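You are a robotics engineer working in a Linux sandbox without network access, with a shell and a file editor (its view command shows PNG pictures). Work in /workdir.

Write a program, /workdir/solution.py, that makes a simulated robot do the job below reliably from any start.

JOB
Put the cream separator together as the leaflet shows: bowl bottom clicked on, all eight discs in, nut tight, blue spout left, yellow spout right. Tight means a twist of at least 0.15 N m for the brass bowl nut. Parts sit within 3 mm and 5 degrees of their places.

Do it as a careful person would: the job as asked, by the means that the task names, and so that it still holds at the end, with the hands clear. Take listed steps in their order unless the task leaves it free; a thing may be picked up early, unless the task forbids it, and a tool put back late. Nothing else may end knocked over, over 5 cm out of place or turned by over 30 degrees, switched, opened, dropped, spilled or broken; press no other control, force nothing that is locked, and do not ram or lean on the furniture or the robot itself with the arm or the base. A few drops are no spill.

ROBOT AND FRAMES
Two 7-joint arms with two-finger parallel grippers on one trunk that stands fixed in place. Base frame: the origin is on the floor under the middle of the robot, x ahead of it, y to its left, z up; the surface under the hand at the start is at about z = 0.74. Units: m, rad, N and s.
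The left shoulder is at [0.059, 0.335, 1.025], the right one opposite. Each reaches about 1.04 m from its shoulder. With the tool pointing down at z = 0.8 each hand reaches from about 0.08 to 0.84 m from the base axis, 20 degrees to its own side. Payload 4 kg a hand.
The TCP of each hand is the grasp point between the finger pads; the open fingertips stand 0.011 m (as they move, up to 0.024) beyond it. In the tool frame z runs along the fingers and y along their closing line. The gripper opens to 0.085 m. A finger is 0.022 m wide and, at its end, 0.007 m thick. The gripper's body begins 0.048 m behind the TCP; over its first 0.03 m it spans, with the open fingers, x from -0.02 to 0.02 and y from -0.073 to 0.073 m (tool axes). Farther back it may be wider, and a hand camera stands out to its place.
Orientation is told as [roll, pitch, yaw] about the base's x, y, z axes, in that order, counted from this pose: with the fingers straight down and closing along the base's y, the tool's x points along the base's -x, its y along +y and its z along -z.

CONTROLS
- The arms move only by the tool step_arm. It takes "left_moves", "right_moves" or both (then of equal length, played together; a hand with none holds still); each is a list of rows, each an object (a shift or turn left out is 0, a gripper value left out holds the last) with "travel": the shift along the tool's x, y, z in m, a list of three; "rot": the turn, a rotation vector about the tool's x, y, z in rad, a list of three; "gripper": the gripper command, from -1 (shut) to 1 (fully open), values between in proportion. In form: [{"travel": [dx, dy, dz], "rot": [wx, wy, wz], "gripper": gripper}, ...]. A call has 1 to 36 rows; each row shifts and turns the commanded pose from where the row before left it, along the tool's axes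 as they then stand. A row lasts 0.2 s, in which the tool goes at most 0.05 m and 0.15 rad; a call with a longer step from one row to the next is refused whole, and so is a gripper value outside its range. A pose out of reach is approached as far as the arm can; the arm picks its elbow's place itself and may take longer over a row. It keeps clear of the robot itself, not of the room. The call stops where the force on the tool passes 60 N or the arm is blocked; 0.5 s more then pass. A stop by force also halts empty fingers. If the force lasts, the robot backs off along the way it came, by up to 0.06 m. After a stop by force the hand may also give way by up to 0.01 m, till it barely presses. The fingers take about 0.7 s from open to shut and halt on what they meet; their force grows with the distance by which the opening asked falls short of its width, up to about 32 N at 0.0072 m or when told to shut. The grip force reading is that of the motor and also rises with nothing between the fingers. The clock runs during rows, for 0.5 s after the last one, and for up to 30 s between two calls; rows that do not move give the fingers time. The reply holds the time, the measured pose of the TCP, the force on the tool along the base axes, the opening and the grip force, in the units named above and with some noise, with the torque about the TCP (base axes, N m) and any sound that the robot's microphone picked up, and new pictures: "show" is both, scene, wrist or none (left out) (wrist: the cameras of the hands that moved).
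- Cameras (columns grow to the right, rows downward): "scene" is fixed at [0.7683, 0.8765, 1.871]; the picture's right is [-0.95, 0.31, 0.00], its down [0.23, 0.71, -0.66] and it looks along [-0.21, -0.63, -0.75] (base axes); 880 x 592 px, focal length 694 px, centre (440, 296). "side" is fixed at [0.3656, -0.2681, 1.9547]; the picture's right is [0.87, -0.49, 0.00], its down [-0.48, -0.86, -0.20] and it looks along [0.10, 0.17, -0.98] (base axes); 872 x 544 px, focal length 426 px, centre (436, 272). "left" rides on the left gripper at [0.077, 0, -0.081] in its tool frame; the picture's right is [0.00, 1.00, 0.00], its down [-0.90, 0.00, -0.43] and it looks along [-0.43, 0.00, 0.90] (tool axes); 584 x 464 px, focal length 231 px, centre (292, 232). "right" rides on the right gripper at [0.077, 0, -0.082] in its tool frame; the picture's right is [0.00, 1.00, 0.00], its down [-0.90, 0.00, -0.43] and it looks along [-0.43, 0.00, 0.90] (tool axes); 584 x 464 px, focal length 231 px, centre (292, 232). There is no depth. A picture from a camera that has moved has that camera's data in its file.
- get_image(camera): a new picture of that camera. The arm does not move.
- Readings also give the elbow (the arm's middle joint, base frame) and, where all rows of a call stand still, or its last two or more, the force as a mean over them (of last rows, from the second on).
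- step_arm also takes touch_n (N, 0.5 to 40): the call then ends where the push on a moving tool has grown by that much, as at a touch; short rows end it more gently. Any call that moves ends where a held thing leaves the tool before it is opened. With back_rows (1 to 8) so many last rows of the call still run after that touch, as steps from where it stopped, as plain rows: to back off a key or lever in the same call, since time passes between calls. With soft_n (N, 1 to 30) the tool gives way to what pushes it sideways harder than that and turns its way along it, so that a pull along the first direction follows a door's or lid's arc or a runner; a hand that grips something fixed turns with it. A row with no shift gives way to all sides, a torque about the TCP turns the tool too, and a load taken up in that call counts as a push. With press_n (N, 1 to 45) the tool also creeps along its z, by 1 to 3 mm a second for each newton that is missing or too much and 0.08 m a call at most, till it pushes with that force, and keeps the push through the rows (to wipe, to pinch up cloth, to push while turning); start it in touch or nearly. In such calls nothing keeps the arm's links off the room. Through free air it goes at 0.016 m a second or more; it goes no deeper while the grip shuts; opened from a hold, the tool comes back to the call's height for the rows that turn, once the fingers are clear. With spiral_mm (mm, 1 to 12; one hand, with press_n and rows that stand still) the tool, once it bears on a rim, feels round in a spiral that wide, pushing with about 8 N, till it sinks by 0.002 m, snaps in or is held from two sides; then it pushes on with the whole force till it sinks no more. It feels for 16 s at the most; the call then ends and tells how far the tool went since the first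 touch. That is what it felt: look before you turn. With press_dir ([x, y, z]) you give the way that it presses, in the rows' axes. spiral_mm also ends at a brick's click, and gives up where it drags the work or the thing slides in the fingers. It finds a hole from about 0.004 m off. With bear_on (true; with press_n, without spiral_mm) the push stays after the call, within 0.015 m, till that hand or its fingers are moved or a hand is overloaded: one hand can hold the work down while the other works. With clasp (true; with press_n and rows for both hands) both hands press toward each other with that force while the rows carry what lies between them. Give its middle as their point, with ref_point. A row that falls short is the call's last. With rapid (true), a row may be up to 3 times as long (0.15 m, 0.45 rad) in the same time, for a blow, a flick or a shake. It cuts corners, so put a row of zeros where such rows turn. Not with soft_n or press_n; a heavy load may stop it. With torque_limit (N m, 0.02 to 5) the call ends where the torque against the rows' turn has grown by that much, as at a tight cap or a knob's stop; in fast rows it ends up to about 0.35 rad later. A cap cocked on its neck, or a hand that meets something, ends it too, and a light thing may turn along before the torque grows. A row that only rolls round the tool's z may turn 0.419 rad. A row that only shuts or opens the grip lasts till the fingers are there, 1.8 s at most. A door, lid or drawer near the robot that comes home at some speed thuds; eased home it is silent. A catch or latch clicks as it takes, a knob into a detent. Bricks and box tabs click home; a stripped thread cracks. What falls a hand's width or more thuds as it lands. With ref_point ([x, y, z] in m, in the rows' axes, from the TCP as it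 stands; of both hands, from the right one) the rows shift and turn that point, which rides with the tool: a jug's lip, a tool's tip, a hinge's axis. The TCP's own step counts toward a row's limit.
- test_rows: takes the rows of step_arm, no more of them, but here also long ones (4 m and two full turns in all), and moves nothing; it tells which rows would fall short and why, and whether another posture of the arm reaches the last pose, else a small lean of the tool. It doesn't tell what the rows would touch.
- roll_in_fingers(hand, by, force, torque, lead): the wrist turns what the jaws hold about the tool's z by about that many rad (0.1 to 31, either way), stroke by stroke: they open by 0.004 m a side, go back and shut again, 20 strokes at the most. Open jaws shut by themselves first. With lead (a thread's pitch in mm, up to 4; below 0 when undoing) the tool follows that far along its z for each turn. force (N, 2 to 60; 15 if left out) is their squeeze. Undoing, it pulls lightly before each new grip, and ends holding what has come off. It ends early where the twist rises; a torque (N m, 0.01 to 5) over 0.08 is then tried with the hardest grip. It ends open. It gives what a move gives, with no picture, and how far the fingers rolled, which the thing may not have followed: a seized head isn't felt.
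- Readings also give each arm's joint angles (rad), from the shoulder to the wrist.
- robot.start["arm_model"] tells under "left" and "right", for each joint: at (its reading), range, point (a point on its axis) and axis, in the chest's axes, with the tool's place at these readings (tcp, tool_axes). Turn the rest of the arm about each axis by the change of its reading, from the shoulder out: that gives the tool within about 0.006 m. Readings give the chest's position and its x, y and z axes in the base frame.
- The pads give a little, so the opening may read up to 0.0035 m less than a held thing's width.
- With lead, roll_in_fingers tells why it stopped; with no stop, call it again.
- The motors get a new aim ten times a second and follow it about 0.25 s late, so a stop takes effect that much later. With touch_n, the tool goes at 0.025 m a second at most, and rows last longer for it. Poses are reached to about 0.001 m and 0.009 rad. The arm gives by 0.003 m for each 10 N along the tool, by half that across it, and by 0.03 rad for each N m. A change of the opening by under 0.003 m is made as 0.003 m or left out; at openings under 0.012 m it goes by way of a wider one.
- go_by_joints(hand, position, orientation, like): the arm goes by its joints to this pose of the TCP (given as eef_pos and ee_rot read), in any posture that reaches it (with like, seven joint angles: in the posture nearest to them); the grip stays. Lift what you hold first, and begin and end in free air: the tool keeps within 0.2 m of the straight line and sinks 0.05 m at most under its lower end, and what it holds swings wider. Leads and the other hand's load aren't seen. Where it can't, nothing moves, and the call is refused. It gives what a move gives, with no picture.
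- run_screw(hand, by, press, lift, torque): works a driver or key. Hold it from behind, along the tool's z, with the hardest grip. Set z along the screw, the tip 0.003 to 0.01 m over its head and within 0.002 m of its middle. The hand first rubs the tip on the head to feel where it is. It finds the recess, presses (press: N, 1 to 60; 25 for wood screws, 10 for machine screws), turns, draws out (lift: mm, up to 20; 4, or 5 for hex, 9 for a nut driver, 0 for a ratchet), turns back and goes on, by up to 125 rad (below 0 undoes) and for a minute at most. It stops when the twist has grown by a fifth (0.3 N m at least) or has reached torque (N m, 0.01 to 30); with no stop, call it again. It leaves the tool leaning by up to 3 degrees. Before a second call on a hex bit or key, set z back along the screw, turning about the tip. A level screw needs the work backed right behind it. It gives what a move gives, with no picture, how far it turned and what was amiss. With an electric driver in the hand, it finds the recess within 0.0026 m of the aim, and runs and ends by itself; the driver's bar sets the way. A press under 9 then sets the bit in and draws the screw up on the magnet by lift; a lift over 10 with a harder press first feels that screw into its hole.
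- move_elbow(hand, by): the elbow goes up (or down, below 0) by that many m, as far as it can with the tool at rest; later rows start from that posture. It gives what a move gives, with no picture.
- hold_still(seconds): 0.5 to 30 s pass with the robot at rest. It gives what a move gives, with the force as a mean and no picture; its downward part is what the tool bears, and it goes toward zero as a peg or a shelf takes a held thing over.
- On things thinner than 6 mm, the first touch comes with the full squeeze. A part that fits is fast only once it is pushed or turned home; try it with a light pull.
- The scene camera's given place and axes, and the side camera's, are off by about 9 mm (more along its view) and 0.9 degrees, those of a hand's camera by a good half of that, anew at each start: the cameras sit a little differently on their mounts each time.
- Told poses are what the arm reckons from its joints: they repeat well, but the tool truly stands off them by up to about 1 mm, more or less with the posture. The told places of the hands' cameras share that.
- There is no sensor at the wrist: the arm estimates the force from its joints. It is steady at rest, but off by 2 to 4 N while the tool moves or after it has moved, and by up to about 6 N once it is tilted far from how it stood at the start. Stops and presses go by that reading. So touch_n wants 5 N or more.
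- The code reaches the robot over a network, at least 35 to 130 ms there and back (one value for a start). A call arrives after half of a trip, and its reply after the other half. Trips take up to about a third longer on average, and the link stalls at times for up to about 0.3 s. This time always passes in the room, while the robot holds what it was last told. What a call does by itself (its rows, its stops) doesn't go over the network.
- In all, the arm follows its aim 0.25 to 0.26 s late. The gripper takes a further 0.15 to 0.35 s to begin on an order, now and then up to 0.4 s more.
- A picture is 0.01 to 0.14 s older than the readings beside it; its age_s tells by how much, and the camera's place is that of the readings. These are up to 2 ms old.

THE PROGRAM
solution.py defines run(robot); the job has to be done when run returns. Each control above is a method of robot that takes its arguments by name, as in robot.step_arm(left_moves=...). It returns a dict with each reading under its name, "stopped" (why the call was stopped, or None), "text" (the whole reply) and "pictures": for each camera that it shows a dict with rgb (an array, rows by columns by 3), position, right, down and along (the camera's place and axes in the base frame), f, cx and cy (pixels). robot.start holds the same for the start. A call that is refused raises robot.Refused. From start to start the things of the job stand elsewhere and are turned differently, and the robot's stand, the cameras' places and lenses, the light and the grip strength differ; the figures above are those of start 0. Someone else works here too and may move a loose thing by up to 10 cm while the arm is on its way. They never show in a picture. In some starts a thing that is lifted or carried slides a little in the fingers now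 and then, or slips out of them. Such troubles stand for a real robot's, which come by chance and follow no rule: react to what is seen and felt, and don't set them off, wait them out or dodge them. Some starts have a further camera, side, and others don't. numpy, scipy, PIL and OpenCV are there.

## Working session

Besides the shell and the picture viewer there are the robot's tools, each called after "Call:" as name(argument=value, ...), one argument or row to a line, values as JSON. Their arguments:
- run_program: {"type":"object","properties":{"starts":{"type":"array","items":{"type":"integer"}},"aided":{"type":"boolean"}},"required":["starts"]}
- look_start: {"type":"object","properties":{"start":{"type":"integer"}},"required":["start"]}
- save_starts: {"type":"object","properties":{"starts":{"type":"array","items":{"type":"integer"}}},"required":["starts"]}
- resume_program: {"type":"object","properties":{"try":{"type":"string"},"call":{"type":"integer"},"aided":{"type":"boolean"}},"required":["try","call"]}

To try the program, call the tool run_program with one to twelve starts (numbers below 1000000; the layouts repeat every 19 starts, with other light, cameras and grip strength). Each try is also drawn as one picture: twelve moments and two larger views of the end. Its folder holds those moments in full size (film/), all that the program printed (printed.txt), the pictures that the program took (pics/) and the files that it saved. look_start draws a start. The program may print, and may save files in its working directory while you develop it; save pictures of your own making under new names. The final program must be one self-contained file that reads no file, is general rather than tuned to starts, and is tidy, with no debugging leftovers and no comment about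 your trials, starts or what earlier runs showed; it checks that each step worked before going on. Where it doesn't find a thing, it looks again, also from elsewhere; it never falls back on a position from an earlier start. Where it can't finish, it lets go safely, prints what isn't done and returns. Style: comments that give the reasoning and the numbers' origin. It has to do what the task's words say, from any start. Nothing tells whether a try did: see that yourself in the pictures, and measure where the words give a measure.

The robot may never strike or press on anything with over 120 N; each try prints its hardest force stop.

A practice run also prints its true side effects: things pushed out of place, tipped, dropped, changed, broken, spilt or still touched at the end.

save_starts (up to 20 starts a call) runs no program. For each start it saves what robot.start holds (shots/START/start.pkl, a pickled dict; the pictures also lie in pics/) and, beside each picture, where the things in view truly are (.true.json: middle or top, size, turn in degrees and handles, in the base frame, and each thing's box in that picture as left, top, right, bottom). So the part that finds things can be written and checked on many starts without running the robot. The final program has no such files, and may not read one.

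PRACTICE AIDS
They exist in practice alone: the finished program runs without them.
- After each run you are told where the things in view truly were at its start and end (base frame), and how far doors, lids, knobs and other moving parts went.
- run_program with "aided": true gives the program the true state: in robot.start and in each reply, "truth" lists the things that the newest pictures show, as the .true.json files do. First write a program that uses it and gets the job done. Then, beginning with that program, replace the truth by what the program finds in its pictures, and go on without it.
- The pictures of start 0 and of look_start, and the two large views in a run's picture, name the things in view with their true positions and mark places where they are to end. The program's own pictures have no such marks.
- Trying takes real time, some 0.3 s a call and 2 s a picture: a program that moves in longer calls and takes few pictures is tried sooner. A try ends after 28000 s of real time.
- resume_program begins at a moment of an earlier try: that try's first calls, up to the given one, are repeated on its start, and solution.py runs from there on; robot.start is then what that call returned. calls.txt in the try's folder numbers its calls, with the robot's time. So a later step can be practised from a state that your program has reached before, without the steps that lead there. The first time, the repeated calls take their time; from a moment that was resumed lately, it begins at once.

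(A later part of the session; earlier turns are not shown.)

```bash
cd /workdir; cat src/6_plans.py
```

```text
# ---------------------------------------------------------------------------------------------
# Grips and seats
# ---------------------------------------------------------------------------------------------

@dataclass(eq=False)
class Grip:
    pose: np.ndarray  # of the tool, in the part's frame
    width: float  # of what lies between the pads
    gap: float  # the opening for coming and going
    cost: float = 0.0
    rough: bool = False  # good only for putting the part on the table

    @property
    def slack(self):
        """The opening for letting go in the seat, where there is little room. The gripper gets to
        one under 12 mm only by way of a wider one."""
        return min(self.gap, max(self.width + 8 * MM, 12.5 * MM))


def grips(width, gap, height, leans, radius=0, flare=0, depth=0, inset=0, climb=0):
    """The grips on one place of a part, best lean first (mm and degrees).

    The pads close across the axis, or on a wall at the radius that may flare outward. They meet the
    part at the height, and their ends reach past that by the depth. Where a leaning pad's lower
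    corner would hit something, the pad touches nearer to that corner by the inset, or higher by up
    to the climb.
    """
    found = []
    for (rank, lean), side in product(enumerate(leans), (-1, 1) if radius else (1,)):
        wall = shift(0, side * radius * MM, (height + climb * np.sin(lean * DEG)) * MM) \
            @ turn([-side * flare * DEG, 0, 0])
        for way in (1, -1) if lean else (1,):
            pads = shift(way * inset * (lean > 0) * MM, 0, depth * MM - finger_reach(width * MM))
            cost = 0.3 * rank + (way < 0) * (lean / 45) ** 2  # the camera is best on top
            found.append(Grip(wall @ pitch(-way * lean * DEG) @ DOWN @ pads, width * MM, gap * MM, cost))
    return found


def turned_round(choices):
    """The grips all round a part whose turn matters, so that one grip means one turn."""
    return [replace(grip, pose=spin(angle * DEG) @ grip.pose) for grip in choices for angle in range(0, 360, 20)]


GRIPS = {
    BOTTOM: grips(15.6, 30, 58, (0, 25, 50), depth=9) + grips(15.6, 30, 54, (90, 80, 70, 100, 60, 108), depth=9),
    # The ring's seat is so near the tube that an upright finger's linkage would hit the tube.
    RING: grips(5, 12, 1.5, (45, 55, 35), radius=34.5, inset=11),
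    DISC: grips(25.6, 40, 21, (0, 9, 15), climb=3),  # the fingertips stand on the shoulder
    TOP_DISC: grips(26, 40, 24, (0, 12, 25), climb=5),
    HOOD: grips(34, 48, 80, (0, 12, 25), climb=2),
    NUT: grips(29.4, 43, 1.5, (0, 15, 30), inset=6, climb=5),
    BLUE: turned_round(grips(3, 20, 84, (0, 15, 30), radius=56.5, depth=8)),
    YELLOW: turned_round(grips(3, 20, 25, (0, 15, 30), radius=56.5, depth=8)),
    CHAMBER: grips(3, 20, 32, (0, 15, 30), radius=56.5, depth=8),
    FLOAT: grips(15.6, 30, 14, (0, 15, 30), inset=6, climb=3),
    TANK: grips(2, 20, 55, (0, 15, 30), radius=68.5, flare=4.5, depth=10),
    PLUG: grips(21.6, 36, 70.5, (0, 15, 30, 45, 60, 85), depth=7),
}
# A part that has fallen over or stands hemmed in is taken across its widest, from any side. One that
# is too wide for that is taken by its foot ring or its rim, with a lean that lets the wrist turn it over.
ANY_LEAN = range(30, 181, 10)
FOOT_GRIPS = grips(2.5, 14, 2.7, (60, 67, 74), radius=53.2, flare=180, depth=5, inset=11)
ROUGH_GRIPS = {kind: [replace(grip, cost=1.0, rough=True) for grip in choices] for kind, choices in {
    DISC: grips(62, 76, 1, ANY_LEAN, depth=8),
    TOP_DISC: grips(62, 76, 1, ANY_LEAN, depth=8),
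    HOOD: grips(74, 85, 35, ANY_LEAN, depth=12),
    NUT: grips(29.6, 43, 5, ANY_LEAN, depth=6),
    BLUE: turned_round(grips(3, 20, 80, (45, 60), radius=56.5, depth=8, inset=8)
                       + grips(3, 20, 12, (40, 55), radius=47.5, flare=180, depth=8, inset=8)),
    YELLOW: turned_round(FOOT_GRIPS),
    CHAMBER: FOOT_GRIPS,
    FLOAT: grips(49.6, 63, 6, ANY_LEAN, depth=6),
    TANK: FOOT_GRIPS,
}.items()}


@dataclass
class Step:
    """A step of the leaflet. Heights are those of the part's foot over the table, in mm."""

    kind: Kind
    seat: float  # where it ends
    stop: float  # where the way down in the fingers ends
    press: float  # how much farther the hand is aimed, to make sure
    host: Kind = None  # what it sits on, if it does so loosely
    facing: float = 0.0  # degrees from ahead to the left, for a spout


STEPS = [
    Step(BOTTOM, 67, 68, 2),  # it rests on its catch till it is pressed
    Step(RING, 75, 79.5, 2),  # the outer finger meets the bowl's rim
    # The discs stack 6 mm apart. Under 87.5 mm the tube's end would meet the palm.
    *[Step(DISC, seat, 87.5, 0) for seat in (77, 83)],
    *[Step(DISC, seat, seat, 2) for seat in range(89, 120, 6)],
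    Step(TOP_DISC, 125, 125, 2),
    Step(HOOD, 80.5, 80.5, 2),
    Step(NUT, 169, 176.5, 2),  # it rests on the start of the thread
    # The rest sit loosely on each other, and a hand that still pressed would drag them as it opens.
    Step(BLUE, 60, 60, 0, BASE, facing=90),
    Step(YELLOW, 146, 146, 0, BLUE, facing=-90),
    Step(CHAMBER, 172, 172, 0, YELLOW),
    Step(FLOAT, 184.5, 184.5, 0, CHAMBER),
    Step(TANK, 206, 206, 0, CHAMBER),
    Step(PLUG, 215, 215, 0, TANK),
]


# ---------------------------------------------------------------------------------------------
# Planning
# ---------------------------------------------------------------------------------------------

FAR = 20 * MM  # room beyond this makes no difference
LIFT = 35 * MM  # of the straight way up from a grip
MARGINS = 6 * MM, 1 * MM  # round the hand's body: as a rule, and where there is no other way
EASY = 3.5  # the cost of a leg up to which it is better than going by way of a stop


def room_among(things, points, needs=0.0):
    """The least room that the points have from the things, beyond what each needs."""
    needs = np.broadcast_to(needs, points.shape[:-1]).ravel()
    points, least = points.reshape(-1, 3), FAR
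    points, needs = points[points[:, 2] < TABLE + 0.33], needs[points[:, 2] < TABLE + 0.33]
    for thing in things:
        near = ((points - thing.middle) ** 2).sum(1) < (thing.kind.bound + 1.5 * FAR) ** 2
        if near.any():
            least = min(least, (thing.distance(points[near]) - needs[near]).min())
    return least


class Scene:
    """What is known of the table and the things on it, and the ways between them."""

    def __init__(self, table, things):
        self.table, self.things = table, things
        self.refused = []  # (hand, tool pose) where an arm was blocked or fell short
        self.margin = MARGINS[0]

    def but(self, thing):
        return without(self.things, thing)

    def fitted(self):
        return [thing for thing in self.things if thing.fitted]

    def loose(self, kind):
        return [thing for thing in self.things if thing.kind is kind and not thing.fitted]

    def top(self):
        """The height of the separator as far as it is built."""
        return max(thing.skin[:, 2].max() for thing in self.fitted())

    def seat(self, step, height):
        """The part's pose at a height. A loose one has 1.5 mm of play on its host; half of that
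        is used to bring it nearer to the base's axis, so that offsets don't add up."""
        off = sum((self.offset(thing) for thing in self.fitted() if thing.kind is step.host), np.zeros(3))
        off -= unit(off) * min(norm(off), 0.7 * MM)
        return shift(*(place(self.fitted()[0].pose) + off)[:2], TABLE + height * MM) @ spin(step.facing * DEG)

    def offset(self, thing):
        """The level way from the base's axis to the thing's middle."""
        return (thing.middle - self.fitted()[0].middle) * (1, 1, 0)

    def off_axis(self, thing):
        return norm(self.offset(thing))

    def lift(self, thing):
        """How far the thing has to go straight up to be free of the separator, or of the table."""
        floor = self.top() + 12 * MM if self.off_axis(thing) < 20 * MM else TABLE + LIFT
        return max(floor - thing.skin[:, 2].min(), 0.0)

    def hand_points(self, opening):
        points, shares = hand_skin(round(opening, 3))
        return points, self.margin * shares

    def room(self, tools, opening, load=None, grip=None):
        """The least room of the hand and its load at the tool poses, from the things and the wall."""
        points, needs = self.hand_points(opening)
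        if grip is not None:
            carried = moved(inverse(grip.pose), load.kind.skin[::1 + len(load.kind.skin) // 500])
            points, needs = np.vstack([points, carried]), np.r_[needs, np.zeros(len(carried))]
        points = moved(tools, points)
        wall = self.table[:, 0].max() + FAR - points[..., 0].max()  # one may stand behind the table
        return min(wall, room_among(self.but(load), points, needs))

    def strain(self, hand, tools):
        """The arm's strain, and more near the poses that it has refused."""
        strain = hand.strain(tools)
        for other, pose in self.refused:
            if other is hand:
                unlike = norm((tools - pose)[..., :3, :3].reshape(*strain.shape, 9)) \
                    + norm(place(tools) - place(pose)) / 0.25
                strain = strain + 4 * ramp(unlike, 0.9, 0.0)
        return strain

    def route(self, hand, start, goal, opening, load=None, grip=None):
        """The corners of the lowest way with good room: up, across and down. None if there is none."""
        heights = np.array([0, 20, 45, 75, 110, 150, 200, 260]) * MM

        def climbs(pose):
            """The heights over the pose that the hand gets to, and the room that it has there."""
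            steps = np.arange(0, heights[-1] + MM, 15 * MM)
            free = [self.room(raised(pose, step), opening, load, grip) for step in steps]
            least = min(free[0], 4 * MM) - MM
            within = np.isfinite(hand.strain(raised(pose, heights)))
            return [height for height, fine in zip(heights, within | ~within[0])
                    if fine and min(free[:int(height / (15 * MM)) + 1]) > max(least, 0) or not height]

        ways = [[raised(start, up), raised(goal, over)]
                for up, over in sorted(product(climbs(start), climbs(goal)), key=sum)]
        # An arm that is stretched far gains height by drawing in; one near its shoulder goes round it.
        ways += [[first, frame(last[:3, :3], middle), last] for first, last in ways
                 for middle in [hand.shoulder + WRIST_TO_TCP * axis(last)
                                + 0.5 * unit(hand.wrist(first) + hand.wrist(last))]]
        rooms = []
        for way in ways:
            poses = hand.path(way[1:], 0.025, start=way[0])
            if hand.reaches(poses):
                rooms.append((self.room(poses, opening, load, grip), -len(rooms), way))
                if rooms[-1][0] > 14 * MM:
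                    break
        if not rooms or max(rooms)[0] < 3 * MM:
            return None
        corners = [start, *max(rooms)[2], goal]
        return [pose for before, pose in zip(corners, corners[1:]) if not np.allclose(before, pose)] or [goal]

    def viewpoints(self, hand, thing, like, distance):
        """Poses from which the camera has the thing clear of the fingers, nearest to "like" first."""
        sight = np.array([-np.sin(18 * DEG), 0, np.cos(18 * DEG)])  # the fingertips begin at 35 degrees
        facings, leans, extras = lattice(np.arange(12) * 30 * DEG, np.array([-15, 0, 15, 30]) * DEG, [0, 0.06, 0.12]).T
        turned = posture(thing.middle, facings + lean_and_facing(like)[1], leans)
        tools = np.vstack([turned, [frame(like[:3, :3], thing.middle)]])
        extras = np.r_[extras, 0]
        tools = tools @ frame(origin=-place(hand.camera) - np.outer(distance + extras, sight))
        costs = self.strain(hand, tools) + 10 * extras + norm((tools - like)[:, :3, :3].reshape(-1, 9))
        top = thing.skin[thing.skin[:, 2] >= thing.middle[2]][::5]
        for index in np.argsort(costs)[:np.isfinite(costs).sum()]:
            if self.room(tools[index], hand.opening) > 12 * MM:
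                eye = place(tools[index] @ hand.camera)
                hidden = np.any([other.hides(top, eye) for other in self.but(thing) if not thing.fitted], 0)
                if np.mean(hidden) < 0.25:
                    yield tools[index]

    def free_spots(self, thing, count):
        """Roomy places on the table, apart from each other, that both arms may get to."""
        spots = lattice(np.arange(0.3, 0.75, 0.02), np.arange(-0.4, 0.41, 0.02), [TABLE])
        radius = thing.kind.bound if thing.lies else thing.kind.radius
        outlines = [other.footprint() for other in self.but(thing)]
        rooms = np.array([min(inside(self.table, spot), *(-inside(outline, spot) for outline in outlines))
                          for spot in spots]) - radius
        merits = np.minimum(rooms, 0.05) - 0.08 * norm(spots - (0.45, 0, TABLE)) \
            - 0.05 * ramp(norm(spots - place(self.fitted()[0].pose)), 0.22, 0.12)  # the separator will grow
        merits[rooms < 10 * MM] = -np.inf
        chosen = []
        while len(chosen) < count and np.isfinite(merits.max()):
            chosen.append(spots[merits.argmax()])
            merits[norm(spots - chosen[-1]) < 0.08] = -np.inf
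        return chosen


@dataclass
class Leg:
    """One pick and place: the tool's poses at both ends, and how far it rises over the second."""

    cost: float
    hand: Hand
    grip: Grip
    start: np.ndarray
    end: np.ndarray
    hover: float
    rest: np.ndarray = None  # where the thing comes to rest on the table; none if it ends in the seat


class Planner:
    """Weighs the ways to get one thing into its seat."""

    def __init__(self, scene, thing, step):
        self.scene, self.thing, self.step = scene, thing, step
        self.seat = scene.seat(step, step.stop)
        self.fallen = tilt(thing.pose) > 40 * DEG
        self.known = {}

    def best_turn(self, hand, grip, pose, picking=False):
        """The cost and tool pose of the best turn of the grip about the thing at this pose."""
        key = hand, grip, pose.tobytes(), picking
            self.known[key] = min(self.turns(hand, grip, pose, picking), key=lambda pair: pair[0])

    def turns(self, hand, grip, pose, picking):
        yield np.inf, None
        there, seated = Thing(self.thing.kind, pose), pose is self.seat
        if seated and there.kind is NUT and tilt(grip.pose @ DOWN) > 10 * DEG:
            return  # the wrist has to turn the nut about its axis
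        angles = np.arange(0, 360, 360 if there.kind.span else 15) * DEG
        tools = pose @ spin(angles) @ grip.pose
        strains = self.scene.strain(hand, tools) / 2 \
            + self.scene.strain(hand, raised(tools, self.scene.lift(there))) / 2
        points, needs = self.scene.hand_points(grip.gap)
        best = np.inf
        for index in np.argsort(strains):
            if strains[index] >= best:
                break
            own = moved(tools[index], points)
            # What is held already may be let go a little over the table.
            if (own[:, 2] - needs).min() < TABLE + (-5 if grip is hand.grip else 0.5) * MM:
                continue
            # The hand comes straight down, past whatever of the thing overhangs the grip.
            way = own + np.arange(8, 81, 8)[:, None, None] * MM * UP
            if picking and (room_among([there], own, needs) <= 0 or room_among([there], way, needs) < 3 * MM):
                continue
            heights = np.array([4, 20, 50] if seated else [0, 15, 35]) * MM
            room = self.scene.room(raised(tools[index], heights), grip.slack if seated else grip.gap, self.thing)
            if room > 0.7 * MM:
                cost = strains[index] + (1 if seated else 3) * ramp(room, 12 * MM, 0) ** 2
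                best = min(best, cost)
                yield cost, tools[index]

    def legs(self, choices, start, goal):
        """The legs from one pose of the thing to another, cheapest first. No start: it is held."""
        found = []
        for hand, grip in choices:
            cost, first = (0.0, hand.pose) if start is None else self.best_turn(hand, grip, start, picking=True)
            if np.isfinite(cost):
                more, last = self.best_turn(hand, grip, goal)
                if np.isfinite(more):
                    hover = self.scene.lift(Thing(self.thing.kind, goal))
                    found.append(Leg(cost + more + grip.cost, hand, grip, first, last, hover))
        return sorted(found, key=lambda leg: leg.cost)

    def stops(self):
        """Where the thing may wait on the table for another grip: its pose when let go, and at rest."""
        kind, (upright, *others) = self.thing.kind, self.thing.kind.rests()
        pairs = [(upright, upright)]
        if self.fallen:
            pairs += [(rest, rest) for rest in others if Thing(kind, rest).lies]
            # Let go on the edge of its foot, well short of the balance, it drops onto the foot.
            edge = shift(kind.skin[kind.skin[:, 2] < MM, 0].max())
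            balance = np.arctan2(edge[0, 3], kind.skin[:, 2].mean())
            for angle, turned in product(np.arange(balance - 14 * DEG, 10 * DEG, -15 * DEG),
                                         spin(np.array([120, 180, 240] if kind.span else [0]) * DEG)):
                pairs.append((upright @ edge @ pitch(angle) @ inverse(edge) @ turned, upright @ turned))
        for spot in self.scene.free_spots(self.thing, 3 if kind.span or self.fallen else 6):
            for pose, rest in pairs:
                for angle in range(0, 360, 45 if tilt(pose) > DEG else 120 if kind.span else 360):
                    where = shift(*spot[:2]) @ spin(angle * DEG)
                    yield where @ pose, where @ rest

    def options(self, hands, holder=None, to_seat=True):
        """The next legs that lead to the seat, the best first."""
        kind = self.thing.kind
        choices, start = list(product(hands, GRIPS[kind] + ROUGH_GRIPS.get(kind, []))), self.thing.pose
        if holder:
            choices, start = [(holder, holder.grip)], None
        direct = self.legs([choice for choice in choices if to_seat and not choice[1].rough], start, self.seat)
        easy = [leg for leg in direct if leg.cost < EASY]
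        yield from easy[:6]
        others = direct[len(easy):][:4]
        onward = [choice for choice in product(hands, GRIPS[kind]) if np.isfinite(self.best_turn(*choice, self.seat)[0])]
        for stop, rest in self.stops():
            for leg in self.legs(choices, start, stop)[:2]:
                seconds = self.legs(onward, rest, self.seat)
                if seconds or holder or tilt(rest) < tilt(self.thing.pose) - 30 * DEG:
                    more = 1 + 3 * (tilt(stop) - tilt(rest)) + (seconds[0].cost if seconds else 20)
                    others.append(replace(leg, cost=leg.cost + more, rest=rest))
        yield from sorted(others, key=lambda leg: leg.cost)[:12]


def hemmed_in(scene, steps, hands):
    """Those of the steps whose parts would be hard to get at, once the parts before them are on."""
    future, found = Scene(scene.table, scene.things), []
    for step in steps:
        for thing in scene.loose(step.kind):
            planner = Planner(future, thing, step)
            legs = planner.legs(product(hands, GRIPS[step.kind]), thing.pose, planner.seat)
            if future.off_axis(thing) < 0.17 and not (legs and legs[0].cost < EASY):
                found.append(step)
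            future.things = future.but(thing) + [Thing(step.kind, planner.seat, fitted=True)]
    return found
```

```bash
cd /workdir; sed -n 1,300p src/7_job.py
```

```text
# ---------------------------------------------------------------------------------------------
# The job
# ---------------------------------------------------------------------------------------------

# Where the left hand first looks from (x, y, z, facing and lean in degrees); the right one
# mirrors it. All are higher than the leaflet, the highest thing. The last two face sideways,
# which tells a shifted camera from shifted things.
SURVEY = [(0.40, 0.52, 1.05, 20, 10), (0.36, 0.28, 1.04, 0, 10), (0.55, 0.44, 1.05, 15, 25),
          (0.56, 0.18, 1.05, -15, 25), (0.50, -0.02, 1.05, -30, 20), (0.48, 0.0, 1.04, -130, 5),
          (0.48, 0.02, 1.04, 70, 5)]
NUT_TWIST = 0.4  # N m: well over the 0.15 asked for, and the fingers still hold it
THREAD = 1.5  # mm, the pitch of the nut
OFF_AXIS = 1.9 * MM  # the 3 mm that the job allows, less twice the error of seeing it
# To what radius and at what height (mm) a fingertip pushes a part that hangs on one side.
NUDGES = {RING: (34, 8.3), DISC: (25, 9), TOP_DISC: (25, 9)}


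@dataclass
class Progress:
    """How far the present step has come."""

    aside: bool = False  # whether the part is only to be put out of the way for now
    placed: Thing = None  # let go in its seat, and not yet found good
    failures: int = 0  # with the present grip
    remedies: int = 0  # for a part that didn't sit well
    dead_ends: int = 0  # searches that didn't find the part, and plans that found no way
    bias: tuple = (0, 0, 0)  # of the aim, after the part has hung on a rim


class Job:
    def __init__(self, robot):
        self.robot, readings = robot, dict(robot.start)
        self.hands = [Hand(robot, readings, side) for side in ("left", "right")]
        self.scene = None
        self.missing = []  # things that aren't where they were believed to be
        self.sought = False  # whether all of these have been looked for
        self.to_do, self.now = list(STEPS), Progress()
        self.tight = False  # the nut
        self.doubts = []  # parts that are in, but don't seem to sit well

    # ----- Getting about -----

    def park(self, hand):
        if hand.twisted:  # on the way there the tool turns with the arm, which spares the last joint
            turned = lean_and_facing(hand.pose)[1] + hand.bearing(hand.home) - hand.bearing(hand.pose)
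            self.travel(hand, posture(place(hand.home), turned))
            hand.unfold()
        elif norm(place(hand.pose) - place(hand.home)) > 20 * MM:
            self.travel(hand, hand.home)

    def make_way(self, hand):
        """Send the other hand home, and unfold this one if it has to be and can."""
        self.park(*without(self.hands, hand))
        if hand.twisted and hand.load is None:
            self.park(hand)

    def can_follow(self, hand, goals):
        self.make_way(hand)  # the robot counts the other arm as in the way
        return hand.can_follow(goals)

    def go(self, hand, goal):
        """Take the hand to a pose by a way that is clear."""
        self.make_way(hand)
        self.travel(hand, goal)

    def travel(self, hand, goal):
        way = self.scene.route(hand, hand.pose, goal, hand.opening, hand.load, hand.grip)
        try:
            if way is None:
                raise Trouble(f"no clear way for the {hand.side} hand")
            hand.glide(*way, step=0.03 if hand.load else 0.045)
        except Trouble as trouble:
            if "left the tool" not in str(trouble):
                self.scene.refused.append((hand, goal))
            raise

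    def look_at(self, hand, thing, like, distance=0.14):
        """A view of the thing from a pose like the given one; None if the arm gets to none."""
        self.make_way(hand)
        for tool in islice(self.scene.viewpoints(hand, thing, like, distance + 1.2 * thing.kind.bound), 6):
            way = self.scene.route(hand, hand.pose, tool, hand.opening)
            if way and hand.can_follow(way):
                self.travel(hand, tool)
                return hand.look()
        return None

    def look_round(self, hand, thing, like):
        """Views of the thing, more of them each time: the first like that pose, then from the sides."""
        views, sides = [], posture(thing.middle + 0.1 * UP, lean_and_facing(like)[1] + np.array([80, -80]) * DEG)
        for pose in (like, *sides[np.argsort(hand.strain(sides))]):
            view = self.look_at(hand, thing, pose)
            if view:
                views.append(view)
                yield views
        if not views:
            self.scene.refused.append((hand, like))
            raise Trouble(f"the {hand.side} hand can't get a view of the {thing.kind.name}")

    # ----- Finding things -----

    def survey(self):
        """Take pictures of the whole table."""
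        for hand in self.hands:
            hand.unfold()
        views = []
        for hand in self.hands:
            for x, y, z, facing, lean in SURVEY:
                hand.glide(posture((x, hand.sign * y, z), hand.sign * facing * DEG, lean * DEG))
                views.append(hand.look())
            hand.glide(raised(hand.pose, 0.04), hand.home)
        return views

    def take_stock(self, views):
        """Find the table, the things on it, and how the hand cameras truly sit."""
        table = Colours(views).table()
        for hand in self.hands:
            own = [view for view in views if view.hand is hand]
            own.sort(key=lambda view: -view.paints[view.free, PAINTS["green"]].sum(dtype=float))
            base = next((found for view in own for found in find([BASE], [view], [], table)), None)
            if base is None:
                raise Trouble(f"the {hand.side} camera doesn't show the base")
            adjust([base], own, [0.02, 0.02, 0, 0, 0, 0], reaches=(28, 10, 4, 2), hand=hand)
            for view in own:
                view.mask_fingers()
        table = Colours(views).table()
        wanted = [BASE, LEAFLET, STAND, REST] + [step.kind for step in STEPS]
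        things = find(wanted, views, [], table)
        for hand in self.hands:
            marks = [replace(thing) for thing in things if not thing.lies and thing.kind not in (RING, LEAFLET)]
            adjust(marks, [view for view in views if view.hand is hand], [3 * MM, 3 * MM, 0, 0, 0, 0],
                   marks, (4, 2, 1.5, 1.5), hand=hand)
        things += find(wanted, views, things, table)  # the truer mounts may bring out more
        if BASE in wanted:
            raise Trouble("the base isn't to be seen")
        self.scene = Scene(table, things)
        for thing in things:
            thing.fitted = thing.kind is BASE
            settle(thing, best_views(thing, views, 8), things)
        self.missing = [Thing(kind, self.scene.seat(STEPS[0], 0)) for kind in wanted if kind in GRIPS]

    def search(self):
        """Look for what is missing: first where it was, then all over the table."""
        middle, views, self.sought = self.scene.table.mean(0), [], True
        spots = [np.r_[middle + (corner - middle) * share, TABLE]
                 for corner in self.scene.table for share in (0.25, 0.6)]
        last = place(self.missing[-1].pose) * (1, 1, 0) + TABLE * UP
        for number, spot in enumerate([last, last] + sorted(spots, key=lambda spot: norm(spot - last))):
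            hand = min(self.hands, key=lambda hand: norm(spot - hand.shoulder))
            aside = (-1) ** number * (70 - 45 * self.now.dead_ends) * DEG  # each search sees it anew
            facing = np.arctan2(*(spot - hand.shoulder)[1::-1]) + aside
            view = self.look_at(hand, Thing(NUT, frame(origin=spot)), posture(spot, facing, 15 * DEG), 0.3)
            views += [view] if view else []
            if view and len(views) > 1:
                wanted = [thing.kind for thing in self.missing]
                for thing in find(wanted, views, self.scene.things, self.scene.table, fallen=True):
                    settle(thing, best_views(thing, views), self.scene.things)
                    self.scene.things.append(thing)
                    self.missing.remove(next(other for other in self.missing if other.kind is thing.kind))
            if not self.missing:
                return

    def lose(self, thing):
        self.scene.things.remove(thing)
        self.missing.append(thing)
        self.sought = False

    def gone(self, thing, view):
        """Whether the view shows that the thing is no longer where it was."""
        others = self.scene.but(thing)
        points = view.lines(thing, others)[0]
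        if len(points) < 3 * FEW or fits(thing, [view], others, slides(thing, 4 * MM, MM)).max() > 0.3:
            return False
        # The black plug may show no edges, as in front of the dark base.
        return thing.kind is not PLUG or view.read(view.paints, view.project(points)[0])[:, PAINTS["table"]].mean() > 128

    def inspect(self, hand, thing, like):
        """Look at the thing from near by and correct its pose; its neighbours must be in place too."""
        views, others, believed = [], self.scene.but(thing), thing.pose
        for views in self.look_round(hand, thing, like):
            thing.pose = believed
            if not thing.propped:
                match(thing, views, others, slides(thing, 9 * MM, 1.5 * MM), soft=True)
            fit = settle(thing, views, others)
            # One view doesn't tell the height and the tilt.
            if fit > SURE and (len(views) > 1 or fit > PLAIN and not thing.propped and thing.kind is not RING):
                break
        if fit < SURE:
            self.lose(thing)
        for other in others:
            if other.kind in GRIPS and not other.fitted and norm(other.middle - thing.middle) < 0.2 \
                    and views[0].read(views[0].free, views[0].project(other.skin)[0]).all() \
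                    and self.gone(other, views[0]):
                self.lose(other)
        if self.missing and not self.sought:
            raise Trouble("not where it was: " + ", ".join(thing.kind.name for thing in self.missing))

    def seen_in_fingers(self, hand, view):
        """Correct the grip by the picture: a part may slide along the pads and turn between them."""
        seen = replace(hand.load, pose=view.tool @ inverse(hand.grip.pose))
        pads = view.tool @ shift(z=finger_reach(hand.opening) - 5 * MM)
        slips = [spread(12 * MM, 3 * MM), [0], np.arange(-9, 31, 3) * MM,
                 spread(6 * DEG, 3 * DEG), spread(24 * DEG, 3 * DEG), [0]]
        freedom, believed = [MM, MM, 0.8 * MM, 2 * DEG, 3 * DEG, DEG], seen.skin
        fit = refit(seen, [view], self.scene.but(hand.load), pads, slips, freedom)
        # The fingers hide much of a small part; a faint fit will do where it bears out the belief.
        if fit < (0.27 if norm(seen.skin - believed).max() < 2.5 * MM else SURE):
            return False
        hand.load.pose, hand.grip = seen.pose, replace(hand.grip, pose=inverse(seen.pose) @ view.tool)
        return True

    def find_separator(self, views, kinds):
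        """Correct the separator's place as this arm, standing so, sees its parts of these kinds."""
        parts = [thing for thing in self.scene.fitted() if thing.kind in kinds]
        whole, others = as_one(parts), without(self.scene.things, *parts)
        # A flat or partial view tells less than is known.
        views = [view for view in views if unit(view.eye - whole.middle)[2] > 0.7
                 and view.read(view.free, view.project(whole.skin)[0]).mean() > 0.3]
        seen = replace(whole)
        adjust([seen], views, [1.5 * MM, 1.5 * MM, 0, 0, 0, 0], others, (4, 2, 1.5, 1.5))
        if match(seen, views, others) > 0.3:
            change = seen.pose @ inverse(whole.pose)
            for thing in self.scene.fitted():
                thing.pose = change @ thing.pose

    # ----- Picking and placing -----

    def choose(self, thing, step, holder=None, to_seat=True):
        """The best leg whose way is clear and within the arm's reach; none if there is none."""
        for margin in MARGINS:
            self.scene.margin = margin
            for leg in Planner(self.scene, thing, step).options(self.hands, holder, to_seat and not self.now.aside):
                hand, grip = leg.hand, replace(leg.grip, pose=inverse(thing.pose) @ leg.start)
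                lifted = raised(leg.start, self.scene.lift(thing))
                way = self.scene.route(hand, lifted, raised(leg.end, leg.hover), grip.width, thing, grip)
                lead = [] if holder else [raised(leg.start, 3 * LIFT), leg.start, lifted]
                if way and self.can_follow(hand, lead + way + [leg.end]):
                    return leg
        self.scene.margin = MARGINS[0]
        return None

    def take(self, step):
        """Pick up a part for the step and give the hand that has it; none if it has to be planned anew."""
        for thing in sorted(self.scene.loose(step.kind), key=self.scene.off_axis):
            leg = self.choose(thing, step)
            if leg:
                break
        else:
            self.lose(thing)  # it may lie otherwise than believed
            self.now.dead_ends += 1
            raise Trouble(f"no way is found to pick up the {step.kind.name}")
        hand, grip, planned = leg.hand, leg.grip, thing.pose
        self.inspect(hand, thing, leg.start)
        if norm(thing.skin - moved(planned, thing.kind.skin)).max() > 4 * MM:
            return None
        tool = thing.pose @ inverse(planned) @ leg.start
        hand.set_jaws(grip.gap)
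        self.go(hand, raised(tool, LIFT))
        hand.hit(raised(tool, LIFT))
        if self.gone(thing, hand.look()):
            self.lose(thing)
            raise Trouble(f"the {thing.kind.name} has been moved")
        if hand.glide(raised(tool, 4 * MM), step=0.01, touch_n=15):
            raise Trouble(f"the fingers met something on the way to the {thing.kind.name}")
        if thing.kind is DISC and grip.width < 30 * MM:
            # Its neck is only 5 mm high, and fingers that have less than all of it ride over it.
            # So they close in first, and then bear lightly on the shoulder as they shut.
            hand.hit(raised(tool, 3 * MM))
            hand.set_jaws(grip.width + 3.5 * MM)
            hand.glide(raised(tool, -1.3 * MM), step=2 * MM)
        else:
            hand.hit(tool)
        hand.set_jaws(0)
        if not hand.shut_on(grip):
            opening = hand.opening
            hand.set_jaws(grip.gap)
            raise Trouble(f"the fingers shut to {opening / MM:.0f} mm, which isn't the {thing.kind.name}")
        hand.load, hand.grip, hand.taken_at = thing, replace(grip, pose=inverse(thing.pose) @ tool), tool
        thing.propped = False
        hand.glide(raised(tool, self.scene.lift(thing)), step=0.012)
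        if not self.seen_in_fingers(hand, hand.look()):
            self.put_back(hand)
            self.lose(thing)
            raise Trouble(f"the {thing.kind.name} isn't seen in the fingers")
        return hand

    def let_go(self, hand, opening):
        hand.load = hand.grip = None
        hand.set_jaws(opening)

    def put_back(self, hand):
        """Put whatever the fingers hold where they took it."""
        over = raised(hand.taken_at, self.scene.lift(Thing(hand.load.kind, hand.taken_at @ inverse(hand.grip.pose))))
        if norm(place(over) - place(hand.pose)) > 20 * MM:
            self.go(hand, over)
        self.lower(hand, hand.taken_at)
        self.let_go(hand, hand.grip.gap)
        hand.glide(raised(hand.pose, LIFT), step=0.012)

    def lower(self, hand, tool):
        """Go down to the tool pose; tell whether something was met first."""
```

```bash
cd /workdir; sed -n 300,600p src/7_job.py; cat dev/wrap.py
```

```text
        """Go down to the tool pose; tell whether something was met first."""
        # 2 mm a row keeps the push under 10 N more, though a stop comes a quarter second late.
        for goal, row in ((raised(tool, 10 * MM), 4 * MM), (tool, 2 * MM)):
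            if hand.pose[2, 3] > goal[2, 3] and hand.glide(goal, step=row, touch_n=7):
                return True
        return False

    def set_down(self, hand, leg):
        """Put the load on the table where the leg ends."""
        load, goal = hand.load, leg.end @ inverse(hand.grip.pose)
        self.go(hand, raised(leg.end, LIFT))
        self.seen_in_fingers(hand, hand.look())
        tool = goal @ hand.grip.pose
        hand.hit(raised(tool, LIFT / 2))
        self.lower(hand, raised(tool, -2 * MM))
        hand.glide(raised(hand.pose, 1.5 * MM))  # fingers that press would drag it as they open
        load.pose = leg.rest
        self.let_go(hand, hand.grip.gap)
        back = raised(hand.pose @ shift(z=-1.5 * LIFT), 5 * MM)  # from under a part that falls upright
        hand.glide(back, raised(back, LIFT), step=0.008)

    def aim(self, hand, step, axes, height):
        """See the load and its host in one picture, and bring the load so high over its seat.
        Give the tool's pose for the end of the way down."""
        view = hand.look()
        if not self.seen_in_fingers(hand, view):
            raise Trouble(f"the {step.kind.name} isn't seen in the fingers")
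        self.find_separator([view], [BASE, *GRIPS] if step.host in (None, BASE) else [step.host])
        tool = frame(axes, place(self.scene.seat(step, step.stop)) + self.now.bias) @ hand.grip.pose
        if norm(rotation_vector(inverse(view.tool) @ tool)) > 6 * DEG:
            raise Trouble(f"the {step.kind.name} has turned in the fingers")
        hand.hit(raised(tool, height))
        return tool

    def sink(self, hand, step, tool):
        """Lower the load to the tool pose. Where it bears on a rim, feel round till it goes in."""
        high = np.inf
        for _ in range(6):
            before, touched = high, self.lower(hand, raised(tool, -step.press * MM))
            high = hand.pose[2, 3] - tool[2, 3]
            if touched and before - 2 * MM < high > 3.5 * MM:  # a first touch may be the reading's noise
                hand.step([{}] * 2, press_n=8, spiral_mm=4, press_dir=(-hand.pose[2, :3]).tolist())
                if hand.pose[2, 3] - tool[2, 3] > high - 1.5 * MM:
                    break
                high = hand.pose[2, 3] - tool[2, 3]
                tool = raised(frame(tool[:3, :3], place(hand.pose)), -high)
            if high < 3.5 * MM:
                return
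        raise Trouble(f"the {step.kind.name} stays {high / MM:.0f} mm too high")

    def insert(self, hand, leg, step):
        """Carry the load over its seat, lower it in, and see that it is there."""
        load, goal = hand.load, leg.end @ inverse(hand.grip.pose)
        # From a little to the side, the load doesn't hide its seat from the camera.
        hover = raised(leg.end, leg.hover)
        away = unit((place(goal) - place(hover @ hand.camera)) * (1, 1, 0))
        for share in (1, 0.5, 0):
            aside = shift(*away * share * (load.kind.radius + 15 * MM)) @ hover
            if hand.strain(aside) < 2 and self.scene.room(aside, hand.opening, load, hand.grip) > 5 * MM:
                break
        self.go(hand, aside)
        tool = self.aim(hand, step, goal[:3, :3], leg.hover)
        if step.kind is RING:  # it has 1 mm of play in the bowl, so it is aimed again from close by
            self.lower(hand, raised(tool, 8 * MM))
            tool = self.aim(hand, step, goal[:3, :3], 8 * MM)
        self.sink(hand, step, tool)
        seen, strict = self.seen_in_fingers(hand, hand.look()), self.now.failures < 2
        if (strict and not seen) or norm(place(load.pose) - place(self.scene.seat(step, step.stop))) > 5 * MM:
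            raise Trouble(f"the {step.kind.name} isn't seen to have reached its seat")
        if strict and step.kind in (YELLOW, CHAMBER, TANK) and tilt(load.pose) > 2 * DEG:
            # Such a part tilts in the fingers when it hangs, without a force to be felt.
            self.now.bias = self.now.bias + MM * unit(axis(load.pose) * (1, 1, 0))
            raise Trouble(f"the {step.kind.name} hangs on the rim")

    # ----- Making fast -----

    def handiest(self, tools, thing):
        """Of the tool poses for shut fingers at the thing: the hand and the pose that suit best."""
        def cost(choice):
            room = self.scene.room(raised(choice[1], np.array([0, 0.02])), 0, thing)
            return self.scene.strain(choice[0], raised(choice[1], 0.02)) + 9 * ramp(room, 3 * MM, 0)

        return min(product(self.hands, tools), key=cost)

    @property
    def clicked(self):
        return any("snap" in hand.heard for hand in self.hands)

    def click(self, bottom):
        """Press the bowl bottom's tube with shut fingertips till its catch is heard to take."""
        end = moved(bottom.pose, UP[None] * BOTTOM.height)[0] + finger_reach(0) * UP
        hand, tool = self.handiest(posture(end, np.arange(12) * 30 * DEG), bottom)
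        hand.set_jaws(0)
        self.go(hand, raised(tool, 0.02))
        hand.hit(raised(tool, 0.01))
        hand.glide(raised(tool, -4 * MM), step=2 * MM, touch_n=7)
        for force in (20, 30, 38, 45):
            if not self.clicked:
                hand.step([{}] * 6, press_n=force)
        hand.glide(raised(hand.pose, LIFT), step=0.012)
        if not self.clicked:
            raise Trouble("the bowl bottom didn't click")

    def nudge(self, thing, seen):
        """Push the high side of a part inward with a fingertip, till it drops off what it hangs on:
        the ring off the bowl's rim, a disc off the ring."""
        outward, (radius, height) = unit(-axis(seen.pose) * (1, 1, 0)), NUDGES[thing.kind]
        tip = place(thing.pose) + ((radius + 7) * outward + height * UP) * MM  # a fingertip is 7 mm thick
        facings, leans = lattice(np.arctan2(*outward[1::-1]) + np.array([-90, 90]) * DEG, [30 * DEG, 45 * DEG]).T
        hand, tool = self.handiest(posture(tip, facings, leans) @ shift(11 * MM, 0, -finger_reach(0)), thing)
        outside = shift(*14 * MM * outward) @ tool
        hand.set_jaws(0)
        self.go(hand, raised(outside, 0.02))
        hand.hit(outside)
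        hand.glide(tool, step=2 * MM, touch_n=7)
        hand.glide(outside, raised(outside, LIFT), step=0.012)

    def tighten(self, hand, nut):
        """Run the nut down its thread till the wrist feels the twist. One that has got tight too
        high up sits cocked, and is first turned back."""
        turns, self.tight = [-1] * self.tight + [2] * 6, False
        for count in turns:
            if hand.load is None:
                # The fingertips may sink by two turns' lead in a call, and must stay clear of the hood.
                tips = place(nut.pose) + (2 + 2 * THREAD) * MM * UP
                tool = posture(tips + finger_reach(29.4 * MM) * UP, lean_and_facing(hand.pose)[1])
                if norm(place(tool) - place(hand.pose)) > 10 * MM:
                    hand, tool = self.handiest(tool @ spin(np.arange(12) * 30 * DEG), nut)
                    hand.set_jaws(43 * MM)
                    self.go(hand, raised(tool, LIFT))
                hand.hit(tool)
            hand.load = hand.grip = None
            stop = hand.call("roll_in_fingers", hand=hand.side, by=2 * np.pi * count, force=15,
                             torque=NUT_TWIST if count > 0 else 2 * NUT_TWIST, lead=np.sign(count) * THREAD)
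            if stop and count > 0:
                break
        hand.glide(raised(hand.pose, LIFT), step=0.012)
        if "torque asked for" not in stop:
            raise Trouble(f"the nut didn't get tight: {stop}")
        self.tight = True

    # ----- The steps -----

    def nearest(self, thing):
        return min(self.hands, key=lambda hand: norm(place(hand.pose) - thing.middle))

    def check(self, thing):
        """Look at a part in its seat. Give it as it is seen, if it is, and whether it sits well."""
        hand, others = self.nearest(thing), self.scene.but(thing)
        offsets = [spread(2 * MM, 2 * MM)] * 2 + [np.arange(-2, 11, 2) * MM] + [spread(12 * DEG, 3 * DEG)] * 2 + [[0]]
        freedom = [1.5 * MM, 1.5 * MM, 2 * MM, 4 * DEG, 4 * DEG, 5 * DEG * thing.aimed]
        for views in self.look_round(hand, thing, hand.pose):
            if thing.kind in (BLUE, YELLOW):  # the bowl shows through its hole, and marks the axis
                self.find_separator(views, [BOTTOM, HOOD, NUT])
            seen = replace(thing)
            refit(seen, views, others, thing.pose, offsets, freedom)
            fit, turned = fit_of(seen, views, others), heading(inverse(thing.pose) @ seen.pose)
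            # The seats centre the parts, so one that is amiss hangs on a rim, 5 mm high or more on
            # one side. A spout may be turned by half of what the job allows.
            good = fit > SURE and (seen.skin - thing.skin)[:, 2].max() < 3.5 * MM \
                and abs(turned) * thing.aimed < 2.5 * DEG
            self.report(thing, seen, fit, views)
            if good and len(views) > 1:  # one view hides a tilt toward the camera
                break
        return seen if fit > SURE else None, good

    def release(self, thing, step):
        thing.pose, thing.fitted, self.now.placed = self.scene.seat(step, step.seat), True, thing

    def bring(self, step):
        """Go on with bringing the step's part to its seat; tell whether it has been set down instead."""
        hand = next((hand for hand in self.hands if hand.load), None)
        if hand is None:
            if self.missing and not (self.sought and self.scene.loose(step.kind)):
                self.search()
                self.now.dead_ends += not self.scene.loose(step.kind)
                return False
            hand, self.now.failures = self.take(step), 0
            if hand is None:
                return False
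        thing = hand.load
        leg = self.choose(thing, step, hand, to_seat=self.now.failures < 4)
        if leg is None:
            self.put_back(hand)
            self.now.dead_ends += 1
            raise Trouble(f"no way is found to carry the {step.kind.name} on")
        if leg.rest is not None:
            self.set_down(hand, leg)
            return True
        self.insert(hand, leg, step)
        self.release(thing, step)
        if step.kind is NUT:
            self.tighten(hand, thing)
        else:
            self.let_go(hand, hand.grip.slack)
            hand.glide(raised(hand.pose, 8 * MM), raised(hand.pose, LIFT), step=0.012)
        return False

    def finish(self, step):
        """Check the part that was let go, and mend what is amiss; tell whether the step is done."""
        thing = self.now.placed
        thing.pose = self.scene.seat(step, step.seat)
        seen, good = self.check(thing)
        fast = {BOTTOM: self.clicked, NUT: self.tight}.get(step.kind)
        if seen is None and not fast:
            self.now.placed = None
            self.lose(thing)
            raise Trouble(f"the {step.kind.name} isn't seen in its seat")
        if step.kind is NUT and not (fast and (good or self.now.remedies)):
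            self.now.remedies += fast
            self.tighten(self.nearest(thing), thing)
            return False
        if good and step.host:
            thing.pose = shift(*seen.middle[:2], thing.pose[2, 3]) @ spin(heading(seen.pose))
            if self.scene.off_axis(thing) > OFF_AXIS and self.now.remedies < 2 and step.kind is not PLUG:
                good, self.now.bias = False, self.now.bias - 0.6 * self.scene.offset(thing)
        if not good and not fast and self.now.remedies < 4:
            self.now.remedies += 1
            if step.kind in NUDGES:
                self.nudge(thing, seen)
            else:  # it is taken up again
                thing.pose, thing.fitted, thing.propped, self.now.placed = seen.pose, False, True, None
            return False
        if step.kind is BOTTOM and not fast:
            self.click(seen)
        if not good:
            self.doubts.append(step.kind.name)
        return True

    def recover(self, step):
        """After trouble: see what the fingers still hold, and take them straight up into free air."""
        self.now.failures += 1
        for hand in self.hands:
            load = hand.load
            if load is not None:
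                hand.call("hold_still", seconds=1.0)
                if not hand.shut_on(hand.grip) and hand.opening < hand.grip.width:
                    hand.load = hand.grip = None
                    if self.scene.off_axis(load) < 6 * MM:  # it may have fallen into its seat
                        self.release(load, step)
                    else:
                        self.lose(load)
                    hand.set_jaws(30 * MM)
            if hand.load is not None:
                hand.glide(raised(hand.pose, self.scene.lift(load)), step=0.012)
            elif self.scene.room(hand.pose, hand.opening) < 8 * MM or hand.pose[2, 3] < TABLE + 0.06:
                hand.glide(raised(hand.pose, LIFT), step=0.012)

    def do(self, step, aside=False):
        """Carry the step through, or only put its part aside; tell whether that worked."""
        troubled, self.now = False, Progress(aside)
        for _ in range(30):
            if self.now.dead_ends > 3:
                break
            try:
                if troubled:
                    self.recover(step)
                troubled = False
                if self.finish(step) if self.now.placed else self.bring(step) and aside:
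                    return True
            except Trouble as trouble:
                print(f"{step.kind.name}: {trouble}")
                troubled = True
        return False

    def assemble(self):
        self.take_stock(self.survey())
        while self.to_do:
            step = self.to_do[0]
            for later in hemmed_in(self.scene, self.to_do, self.hands) if step.kind is BLUE else ():
                self.do(later, aside=True)
            if not self.do(step):
                raise Trouble(f"the {step.kind.name} couldn't be put in")
            self.to_do.pop(0)

    def leave(self):
        """Put down whatever is still held, and take the hands away."""
        for hand in sorted(self.hands, key=lambda hand: hand.load is None) if self.scene else ():
            try:
                if hand.load is not None:
                    self.put_back(hand)
                self.park(hand)
            except Trouble as trouble:
                print(f"The {hand.side} hand stays where it is: {trouble}")


def run(robot):
    job = Job(robot)
    try:
        job.assemble()
        print("The separator is put together.", *(f"The {name} may not sit well." for name in job.doubts))
    except Trouble as trouble:
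        print(f"Gave up: {trouble}. Not done: " + ", ".join(step.kind.name for step in job.to_do))
    job.leave()


# ===== dev wrapper =====
import pickle, time, traceback, sys
np.set_printoptions(precision=1, suppress=True, linewidth=200)
_LOGF = open('dev.txt', 'w'); _T0 = time.time(); _V = []; _J = []
def D(*a): print('[%d|%d]' % (_J[0].hands[0].readings.get('t', 0), time.time() - _T0), *a, file=_LOGF, flush=True)
def desc(p):
    l, f = lean_and_facing(p); return '(%.3f,%.3f,%.3f f%d l%d)' % (*place(p), f / DEG, norm(l) / DEG)
_NAMES = {'rubber ring': RING, 'top disc': TOP_DISC, 'separator disc': DISC, 'hood': HOOD, 'blue': BLUE, 'yellow': YELLOW, 'chamber': CHAMBER, 'red float': FLOAT, 'tank': TANK, 'nut': NUT, 'plug': PLUG, 'bottom': BOTTOM}
_TR = [[]]
def terr(th):
    best = None
    for t in _TR[0]:
        k = next((k for n, k in _NAMES.items() if n in t['name']), None)
        if k is th.kind and 'centre' in t:
            c = moved(th.pose, (th.kind.middle + [.0275 * (k.span > 0), 0, 0])[None])[0]; e = c - t['centre']
            if best is None or norm(e) < norm(best[0]): best = e, t
    return 'no truth' if best is None else 'err %s tilt %.1f/%s' % (best[0] / MM, tilt(th.pose) / DEG, best[1].get('tilt'))
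_VF = open('views.pkl', 'wb')
def _dump(r): pickle.dump(r, _VF); _VF.flush()
def look(self):
    r = self.robot.get_image(camera=self.side); _TR[0] = r.get('truth', []); p = r['pictures'][self.side]
    v = View(p, self); v.n = len(_V)
    _V.append(0); _dump(dict(side=self.side, picture=dict(p, rgb=cv2.imencode('.png', p['rgb'])[1]), st={k: x for k, x in self.readings.items() if k.startswith(self.side)}, truth=_TR[0], by=sys._getframe(1).f_code.co_name + '<' + sys._getframe(2).f_code.co_name,
                   things=[(t.kind.name, t.pose.copy(), t.fitted, t is self.load) for t in (_J[0].scene.things if _J[0].scene else [])], mount=self.mount, camera=self.camera, brown=self.brown))
    return v
Hand.look = look
def hook(cls, name, after):
    f = getattr(cls, name)
    def g(self, *a, **k):
        r = f(self, *a, **k)
        try: after(self, r, *a, **k)
        except Exception as e: D('hook error', name, repr(e))
        return r
    setattr(cls, name, g)
_match = match; _M = [0]
def match(*a, **k):
    _M[0] = _match(*a, **k); _M[1:] = [a[0].pose.copy()]; return _M[0]
_settle = settle; _F = [0]
def settle(*a):
    _F[0] = _settle(*a); return _F[0]
def fitnow(th, v): return '%.2f v%d' % (_match(replace(th), [v], _J[0].scene.but(th)), v.n)
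hook(Job, 'take_stock', lambda s, r, v: D('survey', [(place(h.mount) / MM, rotation_vector(h.mount) / DEG * 10) for h in s.hands], 'missing', [t.kind.name for t in s.missing], 'propped', [t.kind.name for t in s.scene.things if t.propped], 'base', place(s.scene.fitted()[0].pose) / MM, 'n', len(s.scene.things)))
hook(Job, 'choose', lambda s, r, th, st, holder=None, to_seat=True: D('  NOWAY') if r is None else D('  held' if holder else th.kind.name.upper(), r.hand.side, 'c%.1f' % r.cost, desc(r.start), desc(r.end), 'TIGHT' * (s.scene.margin < .005), 'seat' if r.rest is None else 'STOP tilt %d>%d>%d' % (tilt(th.pose) / DEG, tilt(r.end @ inverse(r.grip.pose)) / DEG, tilt(r.rest) / DEG)))
hook(Job, 'inspect', lambda s, r, h, th, like: D('  inspect v%d %.2f' % (len(_V) - 1, _F[0]), terr(th), 'PROPPED' * th.propped))
_ff = Job.seen_in_fingers
def ff(s, h, v):
    a = inverse(h.grip.pose); m = h.load.kind.middle[None]
    r = _ff(s, h, v); b = inverse(h.grip.pose)
    D('  fingers' if r else '  UNSEEN', fitnow(h.load, v), terr(h.load), 'op %.1f' % (h.opening / MM), 'chg', (moved(b, m) - moved(a, m))[0] / MM, '%.1f' % (norm(rotation_vector(b @ inverse(a))) / DEG))
    return r
Job.seen_in_fingers = ff
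_fh = Job.find_separator
def fh(s, v, st):
    b = place(s.scene.fitted()[0].pose).copy(); _fh(s, v, st); a = place(s.scene.fitted()[0].pose); D('  host %.2f' % _M[0], 'moved', (a - b)[:2] / MM, 'at', a[:2] / MM)
Job.find_separator = fh
def off(h): return (place(h.load.pose) - place(_J[0].scene.seat(_J[0].to_do[0], 0))) / MM if h.load else ''
hook(Job, 'lower', lambda s, r, h, *a: D('  lower', 'TOUCH' if r else '', off(h), h.reading('wrist_force')))
hook(Hand, 'step', lambda h, r, *a, **k: 'spiral_mm' in k and D('  SPIRAL', off(h), r[:70]))
hook(Hand, 'unfold', lambda h, r: _J[0].scene and D('  UNFOLD', h.side, h.reading('joint angles')))
hook(Job, 'set_down', lambda s, r, *a: D('  set down'))
Job.report = lambda s, th, seen, fit, views: D('  check%d %.2f v%d' % (len(views), fit, len(_V) - 1), 'off', (seen.middle - th.middle) / MM, 'axis', s.scene.offset(seen)[:2] / MM, 'tilt %.1f' % (tilt(seen.pose) / DEG), 'turn %d' % (wrap(heading(seen.pose) - heading(th.pose)) / DEG) * int(th.aimed), 'seat', terr(th))
hook(Job, 'search', lambda s, r: D('  FOUND', [(t.kind.name, t.middle / MM, round(tilt(t.pose) / DEG), t.propped) for t in s.scene.things[-1:]]))
hook(Job, 'nudge', lambda s, r, *a: D('  NUDGE'))
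hook(Job, 'click', lambda s, r, *a: D('  click'))
def why(s, g):
    poses = s.path(g); poses = poses[np.unique(np.linspace(0, len(poses) - 1, 37).round().astype(int))]
    try: return s.robot.test_rows(**{s.side + '_moves': rows_between(poses)})['text'].replace('\n', ' ')[:170]
    except Exception as e: return repr(e)[:150]
hook(Hand, 'can_follow', lambda s, r, g: r or D('  CANNOT', s.side, desc(g[0]), desc(g[-1]), why(s, g)))
def noted(s, r, reply, aim=None):
    x = [l[:150] for l in reply['text'].split('\n') if l.startswith(('heard', 'fingers rolled')) or ('stopped' in l and 'as was asked' not in l and 'sank' not in l)]
    if x: D('    ', x)
hook(Hand, 'note', noted)
_print = print
def print(*a, **k):
    _print(*a, **k)
    if 'file' not in k: D('!!', *a)
_glide = Hand.glide; _E = []
def glide(s, *g, **k):
    d = norm(place(g[-1]) - place(s.pose)); r = _glide(s, *g, **k); e = inverse(g[-1]) @ s.pose
    if not r: _E.append((d / MM, norm(place(e)) / MM, norm(rotation_vector(e)) / DEG))
    return r
Hand.glide = glide
_init = Job.__init__
def init(s, robot): _init(s, robot); _J.append(s)
Job.__init__ = init
_run = run
def run(robot):
    try: _run(robot)
    except BaseException: D(traceback.format_exc()); _print(traceback.format_exc()[-150:])
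    finally:
        import resource; D('END peak MB', resource.getrusage(0).ru_maxrss // 1024, 'cpu %d' % time.process_time())
```

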